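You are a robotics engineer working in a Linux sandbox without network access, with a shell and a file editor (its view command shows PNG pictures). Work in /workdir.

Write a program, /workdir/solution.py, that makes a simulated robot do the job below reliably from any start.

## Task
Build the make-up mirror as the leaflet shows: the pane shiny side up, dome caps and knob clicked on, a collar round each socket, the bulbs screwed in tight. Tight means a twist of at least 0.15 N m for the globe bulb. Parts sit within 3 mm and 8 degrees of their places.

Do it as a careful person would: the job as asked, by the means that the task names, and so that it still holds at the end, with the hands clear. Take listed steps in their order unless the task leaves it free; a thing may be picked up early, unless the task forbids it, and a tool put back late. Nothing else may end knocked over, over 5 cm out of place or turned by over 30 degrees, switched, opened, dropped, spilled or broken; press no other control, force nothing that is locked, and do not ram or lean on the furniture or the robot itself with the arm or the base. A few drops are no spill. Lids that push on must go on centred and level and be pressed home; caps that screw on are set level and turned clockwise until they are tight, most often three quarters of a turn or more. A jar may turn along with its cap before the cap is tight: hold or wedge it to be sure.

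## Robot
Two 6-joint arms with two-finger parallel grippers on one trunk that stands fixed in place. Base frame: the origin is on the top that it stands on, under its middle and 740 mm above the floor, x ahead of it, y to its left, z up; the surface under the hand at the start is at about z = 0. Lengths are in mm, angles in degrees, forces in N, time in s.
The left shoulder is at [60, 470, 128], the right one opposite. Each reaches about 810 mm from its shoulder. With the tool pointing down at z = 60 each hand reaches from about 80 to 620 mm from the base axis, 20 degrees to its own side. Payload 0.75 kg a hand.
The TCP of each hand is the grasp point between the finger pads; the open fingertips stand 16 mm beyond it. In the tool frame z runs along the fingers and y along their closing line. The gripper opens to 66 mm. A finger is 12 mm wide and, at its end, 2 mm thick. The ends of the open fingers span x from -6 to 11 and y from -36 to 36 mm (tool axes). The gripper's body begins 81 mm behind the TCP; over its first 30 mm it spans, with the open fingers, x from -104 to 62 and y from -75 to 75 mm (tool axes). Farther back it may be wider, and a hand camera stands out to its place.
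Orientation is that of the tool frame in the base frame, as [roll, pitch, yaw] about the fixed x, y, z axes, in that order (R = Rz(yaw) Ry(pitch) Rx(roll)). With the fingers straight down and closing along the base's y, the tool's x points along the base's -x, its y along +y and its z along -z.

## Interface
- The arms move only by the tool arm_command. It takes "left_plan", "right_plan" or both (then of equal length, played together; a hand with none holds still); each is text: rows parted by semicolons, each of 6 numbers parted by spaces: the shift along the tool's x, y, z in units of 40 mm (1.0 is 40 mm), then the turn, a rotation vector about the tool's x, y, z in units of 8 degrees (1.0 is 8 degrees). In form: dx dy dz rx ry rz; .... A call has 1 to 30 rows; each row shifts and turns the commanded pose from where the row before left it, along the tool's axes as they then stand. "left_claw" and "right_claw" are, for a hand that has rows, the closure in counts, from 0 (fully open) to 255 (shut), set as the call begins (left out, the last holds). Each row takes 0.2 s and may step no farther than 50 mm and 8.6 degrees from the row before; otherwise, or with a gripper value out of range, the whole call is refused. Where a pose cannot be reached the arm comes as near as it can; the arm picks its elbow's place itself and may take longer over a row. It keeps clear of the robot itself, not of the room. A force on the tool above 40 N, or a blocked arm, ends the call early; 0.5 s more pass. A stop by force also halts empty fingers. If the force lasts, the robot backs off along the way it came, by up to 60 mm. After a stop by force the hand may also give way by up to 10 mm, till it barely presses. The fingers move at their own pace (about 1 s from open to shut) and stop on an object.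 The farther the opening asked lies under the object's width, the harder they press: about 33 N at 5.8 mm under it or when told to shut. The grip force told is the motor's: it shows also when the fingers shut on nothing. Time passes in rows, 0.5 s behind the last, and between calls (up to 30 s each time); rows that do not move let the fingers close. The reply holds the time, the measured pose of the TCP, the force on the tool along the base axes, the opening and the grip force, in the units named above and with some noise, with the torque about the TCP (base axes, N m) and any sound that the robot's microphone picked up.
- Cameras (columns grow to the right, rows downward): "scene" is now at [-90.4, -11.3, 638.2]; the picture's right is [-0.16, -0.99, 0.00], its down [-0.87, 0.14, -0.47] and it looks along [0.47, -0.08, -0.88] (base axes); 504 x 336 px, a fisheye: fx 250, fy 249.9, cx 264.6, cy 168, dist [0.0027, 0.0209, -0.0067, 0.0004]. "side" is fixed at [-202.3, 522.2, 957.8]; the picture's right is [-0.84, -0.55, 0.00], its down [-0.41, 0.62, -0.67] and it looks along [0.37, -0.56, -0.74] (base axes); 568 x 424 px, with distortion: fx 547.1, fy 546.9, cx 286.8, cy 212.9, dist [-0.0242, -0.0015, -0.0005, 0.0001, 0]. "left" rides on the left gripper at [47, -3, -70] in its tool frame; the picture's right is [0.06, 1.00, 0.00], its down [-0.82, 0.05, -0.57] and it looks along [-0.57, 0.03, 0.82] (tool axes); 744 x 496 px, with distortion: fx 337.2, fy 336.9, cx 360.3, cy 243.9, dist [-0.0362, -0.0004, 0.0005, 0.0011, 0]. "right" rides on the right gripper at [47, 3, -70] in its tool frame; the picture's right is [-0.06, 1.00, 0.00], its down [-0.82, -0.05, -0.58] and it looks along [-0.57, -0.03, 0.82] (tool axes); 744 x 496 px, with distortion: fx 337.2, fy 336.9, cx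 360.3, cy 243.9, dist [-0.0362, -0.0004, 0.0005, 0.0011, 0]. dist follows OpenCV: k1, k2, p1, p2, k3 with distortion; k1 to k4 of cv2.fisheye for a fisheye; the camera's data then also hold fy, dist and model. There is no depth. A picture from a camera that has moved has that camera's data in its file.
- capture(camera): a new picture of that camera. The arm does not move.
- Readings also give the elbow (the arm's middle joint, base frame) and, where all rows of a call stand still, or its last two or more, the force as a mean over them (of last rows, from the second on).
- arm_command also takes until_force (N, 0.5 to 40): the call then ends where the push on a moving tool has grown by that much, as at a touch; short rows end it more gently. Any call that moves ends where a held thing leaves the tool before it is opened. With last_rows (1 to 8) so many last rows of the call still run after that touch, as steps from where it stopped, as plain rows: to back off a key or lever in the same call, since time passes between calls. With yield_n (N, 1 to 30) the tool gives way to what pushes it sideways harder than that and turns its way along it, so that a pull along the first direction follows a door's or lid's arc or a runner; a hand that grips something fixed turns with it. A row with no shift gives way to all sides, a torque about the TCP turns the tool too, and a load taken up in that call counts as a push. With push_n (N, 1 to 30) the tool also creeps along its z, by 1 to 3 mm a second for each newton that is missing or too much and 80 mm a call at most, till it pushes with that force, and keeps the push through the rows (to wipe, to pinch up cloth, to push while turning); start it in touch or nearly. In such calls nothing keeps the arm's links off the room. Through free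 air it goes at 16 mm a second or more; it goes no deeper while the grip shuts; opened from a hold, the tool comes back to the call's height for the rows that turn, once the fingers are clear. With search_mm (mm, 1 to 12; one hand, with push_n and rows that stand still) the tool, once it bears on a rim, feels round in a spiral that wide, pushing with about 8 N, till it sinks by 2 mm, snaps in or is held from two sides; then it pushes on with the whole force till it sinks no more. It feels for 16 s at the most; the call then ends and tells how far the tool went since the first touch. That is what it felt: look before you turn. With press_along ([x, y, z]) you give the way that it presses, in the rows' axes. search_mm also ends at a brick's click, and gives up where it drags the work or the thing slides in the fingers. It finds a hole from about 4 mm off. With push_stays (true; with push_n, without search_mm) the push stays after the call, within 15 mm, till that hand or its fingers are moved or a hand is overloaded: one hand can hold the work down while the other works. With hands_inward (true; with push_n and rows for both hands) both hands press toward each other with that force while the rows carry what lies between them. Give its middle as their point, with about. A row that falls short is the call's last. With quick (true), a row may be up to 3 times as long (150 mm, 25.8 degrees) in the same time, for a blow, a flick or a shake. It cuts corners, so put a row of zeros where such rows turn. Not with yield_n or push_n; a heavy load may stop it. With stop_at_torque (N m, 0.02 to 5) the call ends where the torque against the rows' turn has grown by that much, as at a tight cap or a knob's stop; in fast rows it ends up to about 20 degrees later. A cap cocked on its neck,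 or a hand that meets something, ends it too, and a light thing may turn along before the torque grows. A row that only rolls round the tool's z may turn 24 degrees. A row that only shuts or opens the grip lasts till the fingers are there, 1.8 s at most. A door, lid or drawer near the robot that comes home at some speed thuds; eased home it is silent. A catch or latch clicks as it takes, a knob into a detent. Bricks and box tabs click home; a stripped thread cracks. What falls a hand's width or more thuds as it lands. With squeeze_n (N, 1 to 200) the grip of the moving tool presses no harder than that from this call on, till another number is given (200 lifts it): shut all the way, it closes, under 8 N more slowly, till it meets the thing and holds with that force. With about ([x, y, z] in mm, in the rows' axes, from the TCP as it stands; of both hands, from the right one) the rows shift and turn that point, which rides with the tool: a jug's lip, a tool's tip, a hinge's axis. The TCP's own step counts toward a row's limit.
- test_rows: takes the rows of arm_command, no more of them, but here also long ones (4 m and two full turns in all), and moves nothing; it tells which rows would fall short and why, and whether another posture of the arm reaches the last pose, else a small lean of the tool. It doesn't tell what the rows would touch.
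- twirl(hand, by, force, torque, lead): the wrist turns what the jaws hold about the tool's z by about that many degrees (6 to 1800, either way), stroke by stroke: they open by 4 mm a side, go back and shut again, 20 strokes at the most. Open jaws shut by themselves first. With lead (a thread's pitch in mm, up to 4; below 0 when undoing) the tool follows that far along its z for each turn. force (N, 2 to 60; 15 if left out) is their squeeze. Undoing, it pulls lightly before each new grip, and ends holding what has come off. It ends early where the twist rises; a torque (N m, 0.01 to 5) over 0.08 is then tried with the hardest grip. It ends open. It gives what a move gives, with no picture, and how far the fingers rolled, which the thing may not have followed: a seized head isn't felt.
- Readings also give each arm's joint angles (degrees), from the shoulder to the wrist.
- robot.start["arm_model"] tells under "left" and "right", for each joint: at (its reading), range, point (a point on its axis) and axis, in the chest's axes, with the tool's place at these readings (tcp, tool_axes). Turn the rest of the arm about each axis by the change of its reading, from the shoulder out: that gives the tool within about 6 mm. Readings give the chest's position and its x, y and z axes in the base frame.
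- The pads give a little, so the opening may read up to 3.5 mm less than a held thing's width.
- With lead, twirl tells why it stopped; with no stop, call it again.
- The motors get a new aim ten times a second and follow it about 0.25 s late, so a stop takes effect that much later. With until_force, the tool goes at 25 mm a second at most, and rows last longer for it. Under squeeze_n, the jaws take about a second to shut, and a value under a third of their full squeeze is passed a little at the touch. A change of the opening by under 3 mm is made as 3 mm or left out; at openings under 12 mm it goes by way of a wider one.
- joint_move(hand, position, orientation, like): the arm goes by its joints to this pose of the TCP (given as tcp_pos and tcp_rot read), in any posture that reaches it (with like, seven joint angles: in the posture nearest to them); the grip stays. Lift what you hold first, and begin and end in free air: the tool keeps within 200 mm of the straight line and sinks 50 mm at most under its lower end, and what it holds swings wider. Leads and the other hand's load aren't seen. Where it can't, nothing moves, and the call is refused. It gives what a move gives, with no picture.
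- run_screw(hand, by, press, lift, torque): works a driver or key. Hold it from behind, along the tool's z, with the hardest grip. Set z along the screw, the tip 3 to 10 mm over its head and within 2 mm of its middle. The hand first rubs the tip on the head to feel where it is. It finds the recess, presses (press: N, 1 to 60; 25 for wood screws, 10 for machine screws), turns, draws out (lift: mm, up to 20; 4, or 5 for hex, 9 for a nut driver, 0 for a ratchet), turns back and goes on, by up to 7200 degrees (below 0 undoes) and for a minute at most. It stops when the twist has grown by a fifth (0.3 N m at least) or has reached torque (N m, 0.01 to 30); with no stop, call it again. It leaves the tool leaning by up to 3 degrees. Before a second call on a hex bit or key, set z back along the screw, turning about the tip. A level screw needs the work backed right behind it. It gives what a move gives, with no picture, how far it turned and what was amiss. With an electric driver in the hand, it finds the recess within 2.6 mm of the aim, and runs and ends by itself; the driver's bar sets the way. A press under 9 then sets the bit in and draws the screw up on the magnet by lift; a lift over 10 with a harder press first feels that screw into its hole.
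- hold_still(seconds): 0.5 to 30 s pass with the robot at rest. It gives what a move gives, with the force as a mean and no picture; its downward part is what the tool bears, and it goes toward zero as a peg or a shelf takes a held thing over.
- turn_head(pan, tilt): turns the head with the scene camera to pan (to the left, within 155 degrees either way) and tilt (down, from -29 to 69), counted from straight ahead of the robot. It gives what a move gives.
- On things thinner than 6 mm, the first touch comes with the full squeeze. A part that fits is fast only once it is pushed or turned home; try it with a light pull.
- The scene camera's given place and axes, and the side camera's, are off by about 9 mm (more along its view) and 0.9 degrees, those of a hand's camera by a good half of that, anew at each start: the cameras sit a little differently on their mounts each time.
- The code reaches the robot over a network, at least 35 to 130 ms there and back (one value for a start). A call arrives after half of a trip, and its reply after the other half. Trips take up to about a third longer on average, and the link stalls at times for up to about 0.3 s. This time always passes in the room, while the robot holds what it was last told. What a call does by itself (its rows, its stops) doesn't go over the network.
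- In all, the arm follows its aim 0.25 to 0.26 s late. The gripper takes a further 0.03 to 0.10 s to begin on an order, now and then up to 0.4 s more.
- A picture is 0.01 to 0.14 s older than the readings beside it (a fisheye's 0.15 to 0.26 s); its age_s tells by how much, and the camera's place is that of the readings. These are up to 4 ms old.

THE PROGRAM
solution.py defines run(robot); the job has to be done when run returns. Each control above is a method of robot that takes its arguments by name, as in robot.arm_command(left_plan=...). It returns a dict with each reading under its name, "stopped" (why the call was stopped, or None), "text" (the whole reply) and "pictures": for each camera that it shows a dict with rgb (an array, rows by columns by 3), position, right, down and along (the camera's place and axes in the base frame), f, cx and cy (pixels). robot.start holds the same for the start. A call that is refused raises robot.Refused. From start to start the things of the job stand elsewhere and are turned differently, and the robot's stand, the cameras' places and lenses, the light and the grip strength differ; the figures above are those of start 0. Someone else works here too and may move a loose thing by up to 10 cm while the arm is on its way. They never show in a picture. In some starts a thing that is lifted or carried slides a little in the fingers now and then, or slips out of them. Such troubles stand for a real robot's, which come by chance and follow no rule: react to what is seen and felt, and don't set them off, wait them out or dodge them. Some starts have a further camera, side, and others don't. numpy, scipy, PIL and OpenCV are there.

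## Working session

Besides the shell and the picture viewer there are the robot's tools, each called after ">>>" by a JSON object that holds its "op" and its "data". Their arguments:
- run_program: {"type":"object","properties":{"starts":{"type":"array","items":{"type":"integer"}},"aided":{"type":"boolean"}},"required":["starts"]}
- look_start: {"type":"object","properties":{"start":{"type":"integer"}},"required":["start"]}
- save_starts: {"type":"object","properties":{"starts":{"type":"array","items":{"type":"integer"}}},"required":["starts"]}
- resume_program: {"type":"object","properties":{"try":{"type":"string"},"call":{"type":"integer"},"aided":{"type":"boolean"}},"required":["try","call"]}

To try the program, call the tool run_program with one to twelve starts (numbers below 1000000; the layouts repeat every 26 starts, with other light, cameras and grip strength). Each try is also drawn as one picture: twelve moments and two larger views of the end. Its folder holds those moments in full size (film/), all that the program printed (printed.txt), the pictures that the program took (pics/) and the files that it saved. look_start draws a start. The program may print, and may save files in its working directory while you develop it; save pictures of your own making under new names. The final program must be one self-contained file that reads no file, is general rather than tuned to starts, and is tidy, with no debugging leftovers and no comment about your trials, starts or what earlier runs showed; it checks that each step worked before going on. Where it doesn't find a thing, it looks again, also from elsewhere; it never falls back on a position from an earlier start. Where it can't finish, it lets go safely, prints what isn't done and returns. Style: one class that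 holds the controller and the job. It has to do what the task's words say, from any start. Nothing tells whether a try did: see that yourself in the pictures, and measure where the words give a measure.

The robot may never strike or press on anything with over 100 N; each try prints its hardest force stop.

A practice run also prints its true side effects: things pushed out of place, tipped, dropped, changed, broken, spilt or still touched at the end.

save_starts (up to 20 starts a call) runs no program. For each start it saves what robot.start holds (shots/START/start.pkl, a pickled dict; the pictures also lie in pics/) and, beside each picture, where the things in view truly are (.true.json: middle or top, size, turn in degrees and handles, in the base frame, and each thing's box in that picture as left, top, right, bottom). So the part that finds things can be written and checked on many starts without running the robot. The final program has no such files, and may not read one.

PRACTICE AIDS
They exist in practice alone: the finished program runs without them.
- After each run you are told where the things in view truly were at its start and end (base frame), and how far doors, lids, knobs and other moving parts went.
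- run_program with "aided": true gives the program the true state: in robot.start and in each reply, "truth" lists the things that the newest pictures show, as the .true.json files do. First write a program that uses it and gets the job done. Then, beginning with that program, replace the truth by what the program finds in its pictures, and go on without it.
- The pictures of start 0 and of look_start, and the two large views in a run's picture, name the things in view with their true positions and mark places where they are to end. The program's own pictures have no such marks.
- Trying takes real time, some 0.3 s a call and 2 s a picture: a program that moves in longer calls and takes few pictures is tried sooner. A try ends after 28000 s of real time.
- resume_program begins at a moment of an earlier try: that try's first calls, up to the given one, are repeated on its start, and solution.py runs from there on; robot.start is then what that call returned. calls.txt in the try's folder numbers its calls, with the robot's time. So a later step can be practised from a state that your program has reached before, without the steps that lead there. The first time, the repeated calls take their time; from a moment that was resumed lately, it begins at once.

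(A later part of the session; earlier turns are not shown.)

```bash
cd /workdir; sed -n 1,18p src/c_motion.py; cat src/e_parts.py
```

```text
class MirrorBuilder:
    """The controller and the job. A step that goes wrong raises RuntimeError, and is then tried anew."""

    def __init__(self, robot):
        self.robot = robot
        self.casts = {}
        self.frame = self.leaflet = self.rack = self.pane = self.rest = None
        self.pane_fitted = False
        self.loose, self.fitted = [], []
        self.snapped = False
        self.frame_in_doubt = False
        self.searches = 0
        self.shunned = []  # tool poses at which something went wrong; plans keep away from them
        self.left, self.right = self.arms = [self.new_arm("left", 1), self.new_arm("right", -1)]
        self.busy = self.left
        self.read(robot.start)
        for arm in self.arms:
            camera = camera_pose(robot.start["pictures"][arm.name])
    # ---- Choosing grasps ----

    def best(self, arm, tools, blocks, width, back=(0, 0, 0), up=0, near=None):
        """Costs of tool poses that are reached from a pose `back` along the tool and `up`."""
        q, before = self.joints(arm, tools), self.joints(arm, lifted(tools @ shift(*back), up))
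        leeway = self.leeway(arm, q)
        q[~(np.minimum(leeway, self.leeway(arm, before)) > 1).all(1) | (abs(q - before).max(1) > 50)] = np.nan
        cost = self.crowding(arm, q, blocks, width)
        before[~np.isfinite(cost)] = np.nan
        cost += self.crowding(arm, before, blocks, width) / 2 + self.unease(tools)
        strain = np.maximum(8 - leeway, 0) @ (1, 1, 1, 1, 2, 1) / 4 + np.maximum(55 - q[:, 2], 0) / 9 + abs(q[:, 3]) / 60
        return np.nan_to_num(cost + strain, nan=np.inf, posinf=np.inf) + self.effort(arm.q if near is None else near, q) / 4

    @staticmethod
    def grasp_poses(part, width, cramped):
        """Tool poses that hold a part between the fingertips, and the tilt of each; more of them where it is cramped."""
        kind, upright = part.kind, part.pose[2, 2]
        headings, tilts = bearing(part.pose[:3, 2]) + np.arange(0, 360, 5 if cramped else 10), np.arange(-56, 57, 8)
        if kind is BULB:
            return tool_poses(part.pose[:3, 3], (3.8, 0, 7), headings, tilts, (0, -15, 15, -30, 30) if cramped else (0,))
        if abs(upright) < 0.85:
            return tool_poses(carry(part.pose, (0, 0, 9.5)), (3.8, 0, 11.7), headings[0] + np.array([0, 180]), tilts)
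        foot = carry(part.pose, (0, 0, kind.height * (upright < 0)))
        tools, tilts = tool_poses(foot, (3.8, 0, 11.7), headings, tilts, (0, -10, 10) if cramped else (0,))
        tools[:, 2, 3] += foot[2] + (3 if kind is COLLAR or cramped else 4.5) - fingers_lowest(tools, width)
        return tools, tilts

    def grasps(self, arm, part, to_fit, cramped=False):
        """The best grasp at each tilt, as records of cost, tool pose, opening and the part's pose in the tool."""
        width = min(2 * part.kind.radius + (9 if cramped else 20), OPEN_WIDTH)
        tools, tilts = self.grasp_poses(part, width, cramped)
        blocks, extra = self.obstacles(skip=part), abs(tilts) / (12 if part.kind is COLLAR else 25)
        if part.kind is BULB:
            blocks += part_blocks(BULB, part.pose)[1:]
            base = -(inv(tools) @ part.pose)[:, :3, 2]
            slant, askew = np.degrees(np.arctan2(base[:, 0], base[:, 2])), abs(base[:, 1])
            extra = np.where(askew < (0.55 if cramped else 0.35), extra, np.inf)
            if to_fit or lean_of(part.pose) < 30:
                extra = np.where((slant > 26) & (slant < 60) & (askew < 0.35), abs(slant - 38) / 8 + 8 * askew, np.inf)
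        cost = np.full(len(tools), np.inf)
        tried = np.isfinite(extra)
        if tried.any():
            cost[tried] = extra[tried] + self.best(arm, tools[tried], blocks, width, (0, 0, -HOVER))
            cost[np.isnan(self.joints(arm, lifted(tools, 25))).any(1)] = np.inf
        picks = [np.where(tilts == tilt, cost, np.inf).argmin() for tilt in set(tilts[np.isfinite(cost)])]
        return sorted((Record(arm=arm, part=part, cost=cost[i], tool=tools[i], width=width, grip=inv(tools[i]) @ part.pose)
                       for i in picks), key=lambda grasp: grasp.cost)

    def open_seats(self, kind):
        return [seat for seat in range(len(kind.seats))
                if not any(part.kind is kind and part.seat == seat for part in self.fitted)]

    def insertion(self, arm, part, grip, near=None):
        """The best open seat and the tool pose with the part in it; None if the arm reaches none with this grip."""
        if grip[2, 2] > -0.45:
            return None
        kind, blocks, places = part.kind, self.obstacles(skip=part), []
        strays = [obstacle for other in self.loose if other is not part for obstacle in part_blocks(other.kind, other.pose)]
        for seat in self.open_seats(kind):
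            point = self.on_frame(kind.seats[seat], kind.seated + THREAD_LENGTH * (kind is BULB))
            if not strays or distance_to(strays, point[None])[0] > kind.radius + 1:
                tools = placements(grip, point, 0)
                cost = self.best(arm, tools, blocks, 2 * kind.radius + 10, up=kind.entry - kind.seated + 20, near=near)
                places.append(Record(cost=cost.min(), tool=tools[cost.argmin()], seat=seat))
        return cheapest(places)

    def direct_plan(self, arm, part, limit=np.inf):
        """The best grasp from which the same arm can fit the part; None if there is none under the limit."""
        best = None
        for grasp in self.grasps(arm, part, True)[:8]:
            if grasp.cost < limit:
                place = self.insertion(arm, part, grasp.grip, self.joints(arm, grasp.tool))
                if place and grasp.cost + place.cost < limit:
                    limit = grasp.cost + place.cost
                    best = Record(cost=limit, grasp=grasp, lay=None)
        return best

    @staticmethod
    def resting_lean(kind, grip):
        """Bulbs are laid down lying; other parts upright if the grip allows it, and else on their side."""
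        return LYING_LEAN if kind is BULB else 90 * (grip[2, 2] > -0.62)

    def resting_places(self, arm, part, lean):
        """Free places on the table where this arm may lay a part, for itself or the other arm to fit it from there."""
        kind, blocks, places = part.kind, self.obstacles(skip=part), []
        spots = np.array([(x, y, 8) for x in range(90, 600, 20) for y in range(-600, 601, 20)], float)
        room = distance_to(blocks, spots) - kind.radius
        usual = tool_poses(np.zeros(3), (3.8, 0, 7 if kind is BULB else 19.5), [0], (32, 44, 56) if kind is BULB else (0, 20, 40))[0]
        for taker in self.arms:
            reach = np.array([norm(spots[:, :2] - each.base[:2, 3], axis=1) for each in (arm, taker)])
            awkward = np.maximum(reach - 480, 0).sum(0) / 80 + np.maximum(300 - reach, 0).sum(0) / 40 + 30 / np.maximum(room, 1)
            awkward += norm(spots - self.frame[:3, 3], axis=1) / 1000
            awkward[room < 16] = np.inf
            for _ in range(7 if any(self.insertion(taker, part, inv(tool)) for tool in usual) else 0):
                if np.isfinite(awkward.min()):
                    spot = spots[awkward.argmin()]
                    awkward[norm(spots - spot, axis=1) < 55] = np.inf
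                    outward = bearing(spot - taker.base[:3, 3])
                    for turn in range(90, 271, 20) if lean else (0,):
                        M = pose(spin(2, outward + turn) @ spin(1, lean), (spot[0], spot[1], kind.radius if lean else 0))
                        if kind is not BULB or distance_to(blocks, carry(M, [(0, 0, -32), (0, 0, -55)])).min() > 24:
                            places.append(Record(arm=taker, kind=kind, pose=M, onward=None))
        return places

    def onward_cost(self, place):
        """What it takes to fit a part from a resting place, at once or after laying it down once more."""
        plan = self.direct_plan(place.arm, place)
        if plan:
            return plan.cost
        return DEAD_END - 2 * min(len(self.grasps(place.arm, place, False)), 10)

    def laying(self, arm, part, grip, places, near=None):
        """The best tool pose in which to lay a held part down at one of these places, with what fitting costs from there."""
        blocks, lays = self.obstacles(skip=part), []
        for place in places:
            lean = lean_of(place.pose)
            tools = placements(grip, place.pose[:3, 3], lean)
            if lean:
                turn = bearing(place.pose[:3, 2]) - bearing(tools[0, :3, :3] @ grip[:3, 2])
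                tools = placements(grip, place.pose[:3, 3], lean, [turn])
            width = 2 * part.kind.radius + 10
            drop = max(1.5 - fingers_lowest(tools[0], width), 0)
            cost = self.best(arm, lifted(tools, drop), blocks, width, up=40, near=near) + drop ** 2 / 8
            lays.append(Record(cost=cost.min(), tool=lifted(tools[cost.argmin()], drop), place=place, drop=drop))
        lays = sorted((lay for lay in lays if np.isfinite(lay.cost)), key=lambda lay: lay.cost)
        known, self.loose = self.loose, [other for other in self.loose if other is not part]
        for lay in lays:
            if lay.place.onward is None:
                lay.place.onward = self.onward_cost(lay.place)
            lay.cost += lay.place.onward
        self.loose = known
        return cheapest(lays)

    def relay_plan(self, parts, cramped):
        """The best way to move a part to where an arm can take it and fit it."""
        plans, places = [], {}
        for part in parts:
            for arm in self.arms:
                for grasp in self.grasps(arm, part, False, cramped)[:6 if part.pose[2, 2] > 0.85 else 15]:
                    if grasp.cost + RELAY_COST < min((plan.cost for plan in plans), default=np.inf):
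                        key = arm.name, self.resting_lean(part.kind, grasp.grip)
                        places[key] = places.get(key) or self.resting_places(arm, part, key[1])
                        lay = self.laying(arm, part, grasp.grip, places[key], self.joints(arm, grasp.tool))
                        if lay:
                            plans.append(Record(cost=grasp.cost + lay.cost + RELAY_COST, grasp=grasp, lay=lay))
        return cheapest(plans)

    def plan(self, kind):
        """Which part of a kind to take next and how, and where to lay it down if it has to change hands or grips.

        Parts on or beside the frame come first, since what is fitted later would be in the way of taking them.
        """
        parts = [part for part in self.loose if part.kind is kind]
        if not parts:
            raise RuntimeError("a %s is not to be found" % kind.name)
        away = distance_to([block(self.frame, FRAME_HALF, 200)], np.array([part.pose[:3, 3] for part in parts]))
        for reach in 0, 90 if kind is BULB else 0, np.inf:
            group, best = [part for part, distance in zip(parts, away) if distance < reach], None
            for part, arm in itertools.product(group, self.arms):
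                best = self.direct_plan(arm, part, best.cost if best else np.inf) or best
            if best is None or best.cost > RELAY_COST + 6:
                best = cheapest([plan for plan in (best, self.relay_plan(group, False)) if plan])
            best = best or self.relay_plan(group, True)
            if best and (best.cost < 16 or reach == np.inf):
                return best
        raise RuntimeError("no way is found to take a %s and fit it" % kind.name)

    # ---- Handling the small parts ----

    def track(self, view, kind, starts, spread, pivot=None):
        """The best fit of a part from several starts, trying no more once one fits well."""
        tries = []
        for start in starts:
            tries.append(self.fit_part(view, kind, start, spread, pivot))
            if tries[-1].share > 0.8:
                break
        return best_fit(tries)

    def find_again(self, view, part):
        """The record of a loose part, renewed from a close view."""
        kind, part.doubt = part.kind, np.inf
        self.observe(view)
        for new in self.loose:
            if new.kind is kind and new.doubt < 500 and norm((new.pose - part.pose)[:3, 3]) < 25:
                return new
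        if any(other is part for other in self.loose):
            seen = self.fit_bulb(view, part.pose[:3, 3]) if kind is BULB else self.fit_part(view, kind, part.pose, (4, 4, 2, 5, 5, 0))
            if seen.share > 0.6 and seen.whole > 0.4:
                part.pose, part.doubt = seen.pose, 500
                return part
        self.forget(part)
        raise RuntimeError("the %s is no longer where it was" % kind.name)

    def pick(self, grasp):
        """Look at the part from close by, take it and lift it; false if it lies otherwise than the plan had it."""
        arm, tool, kind = grasp.arm, grasp.tool, grasp.part.kind
        width, planned = grasp.width, grasp.part.pose
        self.park(self.other(arm))
        self.travel(arm, self.joints(arm, tool @ shift(0, 0, -HOVER)), width)
        part = self.find_again(self.look(arm), grasp.part)
        tool = pose(at=(part.pose - planned)[:3, 3]) @ tool
        crowding = self.crowding(arm, self.joints(arm, tool[None]), self.obstacles(skip=part), width, margin=0)[0]
        if crowding == np.inf or part.pose[:3, 2] @ planned[:3, 2] < np.cos(np.radians(9)):
            return False
        point = carry(inv(tool), part.pose[:3, 3])
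        self.settle(arm, tool @ shift(0, 0, -20), point, 2.5, 4)
        self.settle(arm, tool, point, 1.3)
        grip = inv(self.tool(arm)) @ part.pose
        self.set_fingers(arm, 0, squeeze_n=FULL_SQUEEZE)
        self.forget(part)
        if not self.holds(arm, kind):
            closed_to = arm.width
            self.set_fingers(arm, width)
            raise RuntimeError("the fingers closed to %.0f mm, not on the %s" % (closed_to, kind.name))
        if kind is not BULB:
            grip[:3, :3] = turn_onto(grip[:3, 2], unit(grip[:3, 2] * (1, 0, 1))) @ grip[:3, :3]
        grip[1, 3] -= carry(grip, (0, 0, 0 if kind is BULB else 8))[1]
        arm.held = Record(kind=kind, grip=grip, tries=0)
        self.rise(arm, 55)
        return True

    @staticmethod
    def holds(arm, kind):
        return abs(arm.width - (2 * kind.radius if kind else PANE_THICKNESS) + 1.5) < (4.5 if kind else 2.5)

    def measure_grip(self, arm, view):
        """Find how the held part lies in the fingers now; gives the pieces of its body."""
        kind = arm.held.kind
        if not self.holds(arm, kind):
            raise RuntimeError("the %s has slipped out" % kind.name)
        start = view.tool @ arm.held.grip
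        pivot = pose(view.tool[:3, :3], carry(start, (0, 0, 0 if kind is BULB else 8)))
        slides = [(0, 0, 0), (0, 0, 4), (4, 0, 0), (-4, 0, 0), (0, 12, 0), (0, -12, 0), (0, 0, -4), (0, 0, 8)]
        slides += [(0, turn, 0) for turn in (25, -25, 40, -40, 60, -60)]
        starts = [pivot @ pose(spin(1, turn), (x, 0, z)) @ inv(pivot) @ start for x, turn, z in slides]
        seen = self.track(view, kind, starts, (3, 0.7, 3, 6, 10, 6) if kind is BULB else (2, 0.5, 2, 1, 4, 0), pivot)
        if seen.share < 0.5:
            raise RuntimeError("the %s is not seen well in the fingers" % kind.name)
        arm.held.grip = inv(view.tool) @ seen.pose
        return self.bodies(view, kind, seen.pose)

    def aim(self, arm, place):
        """Measure both the frame and the grip over a seat, and give the tool pose with the part at the seat's entry."""
        kind, view = arm.held.kind, self.look(arm)
        frame = self.measure_frame(view, self.measure_grip(arm, view))
        R = turn_onto(place.tool[:3, :3] @ arm.held.grip[:3, 2], frame[:3, 2]) @ place.tool[:3, :3]
        return pose(R, carry(frame, np.r_[kind.seats[place.seat], kind.entry]) - R @ arm.held.grip[:3, 3])

    def let_go(self, arm):
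        self.set_fingers(arm, 2 * arm.held.kind.radius + 12)
        arm.held = None
        self.rise(arm, HOVER)

    def click(self, arm, point):
        """Push down harder and harder until a snap is heard, and let up again.

        Each joint is led by just what it gives, so that the tool neither leans nor pushes sideways.
        """
        leads = forward(arm.q - np.outer(CLICK_FORCES, joint_give(arm.q + arm.offset, point)))[0]
        lowest, step = carry(self.tool(arm), point)[2] - 6, 0
        while not self.snapped and step + 1 < len(leads) and carry(self.tool(arm), point)[2] > lowest:
            if self.command(arm, rows_between(leads[step:step + 2]) + [np.zeros(6)] * 2)["stopped"]:
                return
            step += 1
        self.command(arm, rows_between(leads[step::-1]) + [np.zeros(6)])

    def hover(self, arm, tool):
        """Joint angles with the held part over its seat, drawn back so that it hides as little of the seat as may be."""
        kind, grip = arm.held.kind, arm.held.grip
        above = lifted(tool, kind.entry + 20 - (tool @ grip)[2, 3])
        back = -unit(above[:3, 0] * (1, 1, 0)) * kind.radius * (kind is not BULB)
        q = self.joints(arm, pose(at=np.outer((1, 0.5, 0), back)) @ above)
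        free = np.isfinite(self.crowding(arm, q, self.obstacles(), arm.width))
        return q[free.argmax() if free.any() else -1]

    def insert(self, arm, place):
        """Feel the held part into its seat and let go of it; caps and the knob are pressed until they click."""
        kind = arm.held.kind
        bottom, clicks = kind.seated + THREAD_LENGTH * (kind is BULB), kind is CAP or kind is KNOB
        self.travel(arm, self.hover(arm, place.tool))
        entry = self.aim(arm, place)
        if norm(untwist(inv(entry) @ self.tool(arm))[3:]) > 4:
            self.travel(arm, self.hover(arm, entry))
            entry = self.aim(arm, place)

        def offset():
            return (self.load_pose(arm) - entry @ arm.held.grip)[:3, 3]

        self.snapped = False
        for aside in PECKS[:7 if clicks else 3]:
            aimed = pose(at=aside) @ entry
            self.glide(arm, lifted(aimed, 9))
            self.settle(arm, lifted(aimed, 1.8), arm.held.grip[:3, 3], 0.5, 1)
            self.glide(arm, lifted(aimed, -2), pace=0.05)
            self.press(arm, 3, 8)
            if offset()[2] < -2.5:
                break
        else:
            self.press(arm, 4, 5, search_mm=4)
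        if bottom + 3 < kind.entry + offset()[2] < kind.entry - 2.5:
            self.press(arm, 4, 12)
        entered = kind.entry + offset()[2] < kind.engaged and norm(offset()[:2]) < (9 if kind is BULB else 5)
        if entered and clicks:
            self.click(arm, arm.held.grip[:3, 3])
        if not self.snapped and (not entered or clicks and norm(offset()[:2]) > 4):
            raise RuntimeError("the %s does not enter its seat" % kind.name)
        part = Record(kind=kind, seat=place.seat, height=bottom, done=clicks and self.snapped, tries=0)
        self.fitted.append(part)
        self.let_go(arm)
        if kind is not BULB and not part.done:
            self.inspect(arm, self.look(arm), part)

    def inspect(self, arm, view, part):
        """See how a part lies that was left at its seat. It is done, or gets pressed home, or counts as loose again."""
        kind = part.kind
        frame = self.measure_frame(view, self.bodies(view, kind, self.seat_pose(part)))
        home = frame @ shift(*kind.seats[part.seat], kind.seated)
        seen = best_fit([fit(view, lambda v, M: body_traces(v, M, kind), lifted(home, up), (0.5, 0.5, 2, 1, 1, 0), (6, 4, 3, 2))
                         for up in (0, 3, 6)])
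        off = carry(inv(home), seen.pose[:3, 3]) if seen.share > 0.6 and seen.count > 15 else np.full(3, np.inf)
        part.tries += 1
        if norm(off[:2]) < 2.5 and lean_of(seen.pose) < 6:
            if off[2] < 2.5 if kind is COLLAR else off[2] < 0.8 and part.tries > 1:
                part.done = True
                return
            if kind is not COLLAR and off[2] < kind.engaged - kind.seated + 1 and part.tries < 3:
                return self.push_home(arm, part, carry(home, (0, 0, off[2] + kind.height)))
        leans = [pose(spin(2, yaw) @ spin(1, lean)) for lean in (15, 30) for yaw in range(0, 360, 45)]
        starts = [lifted(home, up) @ shift(0, 0, 8) @ M @ shift(0, 0, -8) for M in [np.eye(4)] + leans
                  for up in np.linspace(0, kind.entry - kind.seated, 3)]
        seen = self.track(view, kind, starts, (3, 3, 3, 6, 6, 0))
        if seen.share > 0.65 and seen.whole > 0.4:
            self.loose.append(Record(kind=kind, pose=seen.pose, doubt=500))
        elif part.tries < 4 and overlap(view, home, kind, (view.masks[kind.colour] - 0.3) * (view.hidden == 0)) >= 0:
            raise RuntimeError("it is not clear whether the %s is home" % kind.name)
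        self.unfit(part)
        raise RuntimeError("the %s is not home in its seat" % kind.name)

    def unfit(self, part):
        self.fitted = [other for other in self.fitted if other is not part]

    def push_home(self, arm, part, top):
        """Press on the top of a cap or the knob with the shut fingertips."""
        tip = FINGER_CORNERS.mean(0)
        tools, tilts = tool_poses(top + (0, 0, 3), tip, range(0, 360, 15), range(-24, 37, 6))
        cost = self.best(arm, tools, self.obstacles(skip=part), 0, up=20) + abs(tilts) / 6
        if cost.min() == np.inf:
            raise RuntimeError("the %s cannot be pressed from above" % part.kind.name)
        tool = tools[cost.argmin()]
        lowest = min(FINGER_CORNERS * (1, 0, 1), key=lambda corner: tool[2, :3] @ corner)
        tool = tool @ pose(at=tip - lowest)
        self.travel(arm, self.joints(arm, lifted(tool, 20)), 0)
        self.settle(arm, tool, lowest, 0.7, 1.5)
        self.snapped = False
        self.press(arm, 3, 4)
        self.click(arm, lowest)
        part.done = self.snapped
        self.rise(arm, 30)

    def lay_down(self, arm, lay):
        """Set the held part down on the table, once the place is seen to be free."""
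        kind, target = arm.held.kind, lay.place.pose
        self.travel(arm, self.joints(arm, lifted(lay.tool, 40)))
        view = self.look(arm)
        self.observe(self.hiding(view, self.measure_grip(arm, view), 6))
        if distance_to(self.obstacles(), target[None, :3, 3])[0] < kind.radius + 6:
            raise RuntimeError("the place for the %s is taken" % kind.name)
        point = arm.held.grip[:3, 3]
        R = turn_onto(lay.tool[:3, :3] @ arm.held.grip[:3, 2], target[:3, 2]) @ lay.tool[:3, :3]
        tool = pose(R, target[:3, 3] - R @ point)
        self.settle(arm, lifted(tool, lay.drop + 4), point, 3, 1.5)
        self.press(arm, 1.5, 4)
        part = Record(kind=kind, pose=pose(target[:3, :3], np.r_[self.load_pose(arm)[:2, 3], target[2, 3]]), doubt=500)
        self.loose.append(part)
        self.let_go(arm)
        self.find_again(self.look(arm), part)
```

```bash
cd /workdir; cat src/f_bulbs.py src/z_job.py exp/collars.py exp/full.py dev/tail.py
```

```text
    # ---- Screwing the bulbs in ----

    def upright(self, arm, point):
        """Joint angles with the fingers round a globe at this point, leaning as little as the reach allows."""
        tools, leans = tool_poses(point, GLOBE_GRIP, range(0, 360, 15), np.arange(-20, 21))
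        q = self.joints(arm, tools)
        leeway = self.leeway(arm, q)[:, :5].min(1)
        q[~(leeway > 1)] = np.nan
        return q[np.where(leeway > 1, abs(leans) - leeway / 100, np.inf).argmin()]

    def screwing_stance(self, part):
        """The arm that can turn a bulb best, and the least and most roll of its wrist for a stroke.

        A leaning hand makes short strokes, over which the slope of its closing line hardly changes.
        """
        rolls, stances = np.arange(-160, 161, 10), []
        for arm in self.arms:
            q = np.c_[np.tile(self.upright(arm, self.seat_pose(part)[:3, 3])[:5], (len(rolls), 1)), rolls]
            free, tools = np.isfinite(self.crowding(arm, q, self.obstacles(skip=part), 58)), self.tool(arm, q)
            slope = np.degrees(tools[:, 2, 1])
            for i, j in itertools.combinations(range(len(rolls)), 2):
                if j - i > 4 and free[i:j + 1].all() and np.ptp(slope[i:j + 1]) < 4.5:
                    cost = 180 - lean_of(tools[0]) + 100 / (j - i) + max(55 - q[0, 2], 0) / 9 + self.effort(arm.q, q).min() / 4
                    stances.append(Record(cost=cost, arm=arm, least=rolls[i], most=rolls[j]))
        if not stances:
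            raise RuntimeError("no hand has room to turn the bulb")
        return cheapest(stances)

    def measure_globe(self, arm, part):
        """Where the globe of a bulb in a socket is; its height is recorded."""
        view = self.look(arm)
        frame = self.measure_frame(view)
        start = frame @ shift(*SOCKETS[part.seat], part.height)
        seen = best_fit([fit(view, body_traces, lifted(start, up), (2, 2, 4, 0, 0, 0), (10, 6, 3, 2, 2)) for up in (0, -4, -8, 4)])
        if seen.share < 0.5 or norm((seen.pose - start)[:2, 3]) > 12:
            if sample(view.masks["white"], project(view, ring(12, start[:3, 3]))[None]).mean() < 0.5:
                self.unfit(part)
            raise RuntimeError("the bulb is not seen to stand in its socket")
        part.height = carry(inv(frame), seen.pose[:3, 3])[2]
        return seen.pose[:3, 3]

    def roll(self, arm, to, step, lead=0, **options):
        turn = to - arm.q[5]
        count = int(abs(turn) / step) + 1
        return self.command(arm, np.tile((0, 0, lead * turn / 360 / 40 / count, 0, 0, turn / 8 / count), (count, 1)), **options)

    def tighten(self, arm):
        """Turn on in small steps; true once the bulb resists with the twist that makes it tight."""
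        for _ in range(15):
            if arm.q[5] > arm.range[1, 5] - 3:
                break
            reply = self.command(arm, np.array([(0, 0, 0, 0, 0, 1.5 / 8)] + [np.zeros(6)] * 2))
            if -self.tool(arm)[:3, 2] @ reply[arm.name + "_ft_torque"] > TIGHT:
                return True
        return False

    def grip_globe(self, arm, squeeze):
        self.set_fingers(arm, 0, squeeze_n=squeeze)
        self.set_fingers(arm, 0)
        return self.holds(arm, BULB)

    def screw_in(self, part):
        """Take a bulb that stands in its socket from above, and turn it stroke by stroke until it is tight.

        One that has jammed before it was home is turned back first.
        """
        stance = self.screwing_stance(part)
        arm, first = stance.arm, stance.most if part.tries else stance.least

        def around(globe):
            return np.r_[self.upright(arm, globe)[:5], first]

        self.park(self.other(arm))
        self.travel(arm, around(self.seat_pose(part)[:3, 3] + (0, 0, HOVER)), OPEN_WIDTH)
        self.settle(arm, self.tool(arm, around(self.measure_globe(arm, part) + (0, 0, 12))), GLOBE_GRIP, 2.5, 4)
        self.settle(arm, self.tool(arm, around(self.measure_globe(arm, part))), GLOBE_GRIP, 0.6, 1.5)
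        if part.tries and self.grip_globe(arm, 25):
            self.roll(arm, stance.least, 12, THREAD_PITCH)
        tight, squeeze = False, 12
        for _ in range(int(1500 / (stance.most - stance.least)) + 2):
            if not self.grip_globe(arm, squeeze):
                break
            if self.roll(arm, stance.most, 12, THREAD_PITCH, stop_at_torque=0.15)["stopped"]:
                tight, squeeze = self.tighten(arm), squeeze + 8
            self.set_fingers(arm, 56)
            if tight:
                break
            self.roll(arm, stance.least, 23)
        self.rise(arm, 30, OPEN_WIDTH)
        self.measure_globe(arm, part)
        self.rise(arm, 25)
        part.done, part.tries = tight and part.height < BULB.seated + 2.5, part.tries + tight
        if not part.done:
            raise RuntimeError("the bulb is not yet screwed home")

    # ---- The job ----

    def prepare(self):
        """Find the large things, calibrate both arms and look the table over."""
        for arm in self.arms:
            self.park(arm)
        if not self.left.calibrated:
            self.find_large_things()
        for arm in self.arms:
            if not arm.calibrated:
                self.calibrate(arm)
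                if self.rack is not None and arm is self.nearest_arm(self.rack[:3, 3]):
                    self.glance(arm, self.rack[:3, 3], 330)
                self.survey(arm)
                self.park(arm)

    def search(self, places, everywhere):
        """Look for missing parts at these places, and then over the whole table, each time from other sides."""
        turn = (90, -90, 0)[self.searches % 3]
        for place in places:
            arm = self.nearest_arm(place)
            if self.missing():
                self.park(self.other(arm))
                self.glance(arm, place, 330, True, turn if everywhere else None)
        for arm in self.arms if everywhere else []:
            if self.missing():
                self.park(self.other(arm))
                self.survey(arm, True, turn)
        self.searches += everywhere

    def frame_places(self):
        return [self.on_frame((x, 0), BOARD_TOP) for x in (-110, 110)]

    def unfinished(self, kind):
        return len(kind.seats) - sum(part.kind is kind and part.done for part in self.fitted)

    def fit_next(self, kind):
        """Take one step toward fitting all parts of a kind."""
        arm, lay = self.holder(), None
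        if arm is None:
            for part in self.fitted:
                if not part.done:
                    return self.finish(part)
            if not any(part.kind is kind for part in self.loose) and self.searches < 6:
                self.search(self.frame_places(), True)
            plan = self.plan(kind)
            arm, lay = plan.grasp.arm, plan.lay
            if not self.pick(plan.grasp):
                return
        arm.held.tries += 1
        place = None if lay or arm.held.tries > 3 else self.insertion(arm, arm.held, arm.held.grip)
        if place:
            self.insert(arm, place)
        else:
            self.lay_down(arm, lay or self.place_to_lay(arm))

    def finish(self, part):
        if part.kind is BULB:
            return self.screw_in(part)
        point = self.seat_pose(part)[:3, 3]
        arm = self.nearest_arm(point)
        self.park(self.other(arm))
        self.inspect(arm, self.look_at(arm, point, 190, (60, 50, 70, 40)), part)

    def place_to_lay(self, arm):
        held = arm.held
        for lean in self.resting_lean(held.kind, held.grip), 90:
            lay = self.laying(arm, held, held.grip, self.resting_places(arm, held, lean))
            if lay:
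                return lay
        raise RuntimeError("no place is found to lay the %s down" % held.kind.name)

    def recover(self):
        """After a trouble: get clear, see what is still held, find the frame if it has moved, and look for what is lost."""
        arm = self.busy
        place = self.tool(arm)[:3, 3]
        if arm.held and not self.holds(arm, arm.held.kind):
            arm.held = None
        if place[2] < 200:
            self.rise(arm, 40)
        if self.frame_in_doubt:
            self.find_frame_again(self.other(self.holder()) if self.holder() else self.nearest_arm(self.frame[:3, 3]))
        if self.holder() is None and self.right.calibrated:
            self.search([place * (1, 1, 0)] + self.frame_places(), False)

    def attempt(self, step):
        """Run a step. If it goes wrong, say so and keep later plans away from where the hand was."""
        try:
            step()
            return True
        except (RuntimeError, self.robot.Refused) as trouble:
            print(trouble)
            self.shunned.append(self.tool(self.busy))
            return False

    def persist(self, step, done, tries):
        """Repeat a step until it is done; false if that takes too many tries."""
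        for _ in range(tries):
            if not done() and not self.attempt(step):
                self.attempt(self.recover)
        return done()

    def build(self):
        going = self.persist(self.prepare, lambda: self.right.calibrated, 4)
        going = going and self.persist(self.fit_pane, lambda: self.pane_fitted, 8)
        for kind in KINDS:
            going = going and self.persist(lambda: self.fit_next(kind), lambda: not self.unfinished(kind), 4 * len(kind.seats) + 10)
        arm = self.holder()
        if arm and arm.held.kind:
            self.persist(lambda: self.lay_down(arm, self.place_to_lay(arm)), lambda: arm.held is None, 3)
        for arm in self.arms:
            self.attempt(lambda: self.park(arm))
        left = ["the pane"] * (not self.pane_fitted) + ["%d %s" % (self.unfinished(kind), kind.name) for kind in KINDS
                                                        if self.unfinished(kind)]
        print("Not fitted: " + ", ".join(left) if left else "The mirror is built.")


def run(robot):
    MirrorBuilder(robot).build()
def run(robot):
    b = MirrorBuilder(Rec(robot)); log = traced(b); B = MirrorBuilder; data = []
    aim, settle, press = B.aim, B.settle, B.press; st = {}
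    def see(s, arm, what):
        try:
            view = s.look(arm); g0 = arm.held.grip.copy(); f0 = s.frame.copy()
            f = s.measure_frame(view, s.measure_grip(arm, view))
            data.append(dict(what=what, n=s.robot.n, entry=st['entry'], seat=st['seat'], tool=view.tool, grip0=g0, grip=arm.held.grip.copy(), frame=f, q=view.q, sense=arm.sense.copy(), arm=arm.name, base=arm.base))
            arm.held.grip = g0; s.frame = f0; s.frame_in_doubt = False
            pickle.dump(data, open('data.pkl', 'wb'))
        except RuntimeError as e: log('see failed', e); s.frame_in_doubt = False
    def aim2(s, arm, place):
        st['entry'] = e = aim(s, arm, place); st['seat'] = place.seat; data.append(dict(what='aim', n=s.robot.n, q=arm.q.copy(), sense=arm.sense.copy())); return e
    def settle2(s, arm, goal, point, within, *a, **k):
        n = s.robot.n; settle(s, arm, goal, point, within, *a, **k); n = s.robot.n - n
        if within == 0.5 and arm.held: see(s, arm, 'settled %d' % n)
    def press2(s, arm, f, n, **k):
        if f == 3 and arm.held: see(s, arm, 'glided')
        r = press(s, arm, f, n, **k)
        if (f == 3 or k) and arm.held: see(s, arm, 'search' if k else 'pressed')
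        return r
    B.aim, B.settle, B.press = aim2, settle2, press2
    try:
        b.persist(b.prepare, lambda: b.right.calibrated, 4)
        b.persist(lambda: b.fit_next(COLLAR), lambda: not b.unfinished(COLLAR), 10)
    except Abort: pass
    except Exception: traceback.print_exc()
def run(robot):
    b = MirrorBuilder(Rec(robot)); traced(b)
    try: b.build()
    except Abort: pass
    except Exception: traceback.print_exc()
import pickle, time as _time, traceback, os
np.set_printoptions(precision=2, suppress=True, linewidth=200)
cv2.setNumThreads(1)
class Rec:
    def __init__(s, robot):
        s.r = robot; s.start = robot.start; s.Refused = robot.Refused; s.n = 0; s.time = robot.start['time']; s.pics = 0
        s.f = open('log.pkl', 'wb'); s.dump(('start', {}, robot.start))
    def dump(s, e):
        n, k, r = e; r = dict(r)
        if r.get('pictures'): r['pictures'] = {c: dict(p, rgb=cv2.imencode('.png', p['rgb'], [cv2.IMWRITE_PNG_COMPRESSION, 1])[1] if n == 'start' else None) for c, p in r['pictures'].items()}
        pickle.dump((n, k, r), s.f); s.f.flush()
    def __getattr__(s, n):
        f = getattr(s.r, n)
        def g(**k):
            try: r = f(**k)
            except s.Refused as e:
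                s.dump((n, k, dict(refused=str(e)))); raise
            s.n += 1; s.time = r.get('time', s.time); s.pics += n == 'capture'; s.last = r; s.dump((n, k, r)); return r
        return g
def state(b):
    d = {k: v for k, v in vars(b).items() if k != 'robot'}
    return d
def checkpoint(b, name, log=None):
    class P(pickle.Pickler):
        def persistent_id(s, o):
            for i, k in enumerate(KINDS):
                if o is k: return i
    P(open(name + '.ck', 'wb')).dump(state(b)); log('checkpoint', name) if log else say(b, 'checkpoint', name)
def restore(b, path):
    class U(pickle.Unpickler):
        def persistent_load(s, i): return KINDS[i]
    vars(b).update(U(open(path, 'rb')).load())
def say(b, *a):
    print('[%d c%d p%d]' % (b.robot.time, b.robot.n, b.robot.pics), *a, flush=True)
def parts(b):
    return ' '.join('%s(%.0f,%.0f,%.0f%s)' % (p.kind.name[:4], *p.pose[:3, 3], '|%.0f' % lean_of(p.pose) if lean_of(p.pose) > 1 else '') for p in sorted(b.loose, key=lambda p: p.kind.name))
def brief(b, arm, r):
    import re
    t = [l for l in r['text'].split('\n') if not re.match(r'(left|right)[_ ](tcp|force|ft|grip|grasp|joint|elbow|mean)|chest|head|time', l)]
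    return 'F %s w %.1f %s' % (np.array(r.get(arm.name + '_mean force', r[arm.name + '_force'])), arm.width, ' '.join(t)[:260])
def where(b, arm, seat):
    return carry(b.tool(arm), arm.held.grip[:3, 3]) - b.on_frame(arm.held.kind.seats[seat])
def resumed(robot, path):
    b = object.__new__(MirrorBuilder); restore(b, '/workdir/runs/' + path + '.ck'); b.robot = Rec(robot)
    b.left, b.right = b.arms
    b.read(robot.start if 'left_tcp_pos' in robot.start else robot.hold_still(seconds=0.5)); return b
class Abort(Exception): pass
MAX_TROUBLES = [14, 2600]
def traced(b):
    """Write a trace of the steps into trace.txt; print only troubles."""
    global print
    import builtins
    T = open('trace.txt', 'w'); B = MirrorBuilder
    def log(*a): builtins.print('[%d c%d]' % (b.robot.time, b.robot.n), *a, file=T, flush=True)
    told = {}
    def print(*a, **k):
        log('!!', *a); key = str(a[0])[:40]; told[key] = told.get(key, 0) + 1
        if told[key] <= 2: builtins.print('[c%d]' % b.robot.n, *[str(x)[:90] for x in a], flush=True)
        if sum(told.values()) > MAX_TROUBLES[0] or b.robot.time > MAX_TROUBLES[1]: checkpoint(b, 'abort', log); raise Abort()
    def wrap(name, text):
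        f = getattr(B, name)
        def g(s, *a, **k):
            r = f(s, *a, **k)
            try: log(name, text(r, *a, **k))
            except Exception as e: log(name, 'log error', repr(e))
            return r
        setattr(B, name, g)
    def rel(arm):
        p = b.load_pose(arm)[:3, 3]
        if arm.held.kind is None: return p
        d = [p - b.on_frame(x) for x in arm.held.kind.seats]; return min(d, key=norm)
    tl = lambda T_: 180 - lean_of(T_)
    wrap('plan', lambda r, kind: '%s %s at %s lean %.0f tilt %.0f cost %.1f %s' % (kind.name, r.grasp.arm.name, r.grasp.part.pose[:3, 3].round(), lean_of(r.grasp.part.pose), tl(r.grasp.tool), r.cost, 'relay %s' % r.lay.place.pose[:3, 3] if r.lay else ''))
    wrap('pick', lambda r, g: '%s w %.1f' % (r, g.arm.width))
    wrap('measure_grip', lambda r, arm, v: '%s %s' % (arm.held.grip[:3, 3], arm.held.grip[:3, 2]))
    wrap('measure_frame', lambda r, *a: '%s %.2f' % (r[:3, 3], bearing(r[:3, 0])))
    wrap('track', lambda r, v, kind, *a: 'n %d share %.2f z %.1f lean %.1f' % (r.count, r.share, r.pose[2, 3], lean_of(r.pose)))
    wrap('settle', lambda r, arm, goal, point, *a: carry(b.tool(arm), point) - carry(goal, point))
    wrap('press', lambda r, arm, f, n, **k: '%s %s %s %s' % (f, k or '', rel(arm) if arm.held else b.tool(arm)[:3, 3], brief(b, arm, r)))
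    wrap('click', lambda r, arm, p: '%s %s' % (b.snapped, rel(arm) if arm.held else b.tool(arm)[:3, 3]))
    wrap('measure_globe', lambda r, arm, part: '%s h %.1f' % (r - b.on_frame(SOCKETS[part.seat]), part.height))
    wrap('roll', lambda r, arm, *a, **k: '%.0f %s tz %.2f' % (arm.q[5], r['stopped'] and r['stopped'][:50], r[arm.name + '_ft_torque'][2]))
    wrap('tighten', lambda r, arm: '%s %.1f %s' % (r, arm.q[5], b.robot.last[arm.name + '_ft_torque']))
    wrap('screwing_stance', lambda r, part: '%s seat %d cost %.1f %d..%d' % (r.arm.name, part.seat, r.cost, r.least, r.most))
    wrap('inspect', lambda r, arm, v, part: '%s %d done %s' % (part.kind.name, part.seat, part.done))
    wrap('insert', lambda r, arm, place: 'DONE seat %d' % place.seat); wrap('screw_in', lambda r, part: 'DONE')
    wrap('find_frame_again', lambda r, arm: '%s %.1f' % (b.frame[:3, 3], bearing(b.frame[:3, 0])))
    wrap('find_pane', lambda r: '%s %.1f' % (b.pane[:3, 3], bearing(b.pane[:3, 0])))
    wrap('pane_plan', lambda h: 'side %.0f t %.0f slew %d flip %d turn %d tilt %d c %.1f' % (bearing(h.edge[:3, 0]), inv(h.edge)[1, 3], h.slew, h.flip, h.turn, h.tilt, h.cost))
    wrap('take_pane', lambda r, h: 'w %.1f' % h.arm.width)
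    wrap('measure_pane', lambda r, arm, v: 'grip change %s far holes %s F %s' % (untwist(inv(arm.held.hold.grip) @ arm.held.grip), np.array([h_ - s_ for h_ in carry(r, np.c_[HOLES, np.zeros(4)]) for s_ in [min((b.on_frame(x) for x in STUDS), key=lambda s_: norm(s_ - h_))] if h_[2] < r[2, 3]]).ravel(), b.robot.last.get(arm.name + '_force')))
    wrap('inspect_pane', lambda r: 'DONE')
    wrap('search', lambda r, *a: parts(b)); wrap('prepare', lambda r: parts(b))
    wrap('calibrate', lambda r, arm: '%s %s %s' % (arm.name, untwist(inv(arm.shoulder) @ arm.base), arm.offset))
    f = B.persist; count = [0]
    def persist(s, *a, **k):
        checkpoint(b, 'step%d' % count[0], log); count[0] += 1
        return f(s, *a, **k)
    B.persist = persist
    return log
```

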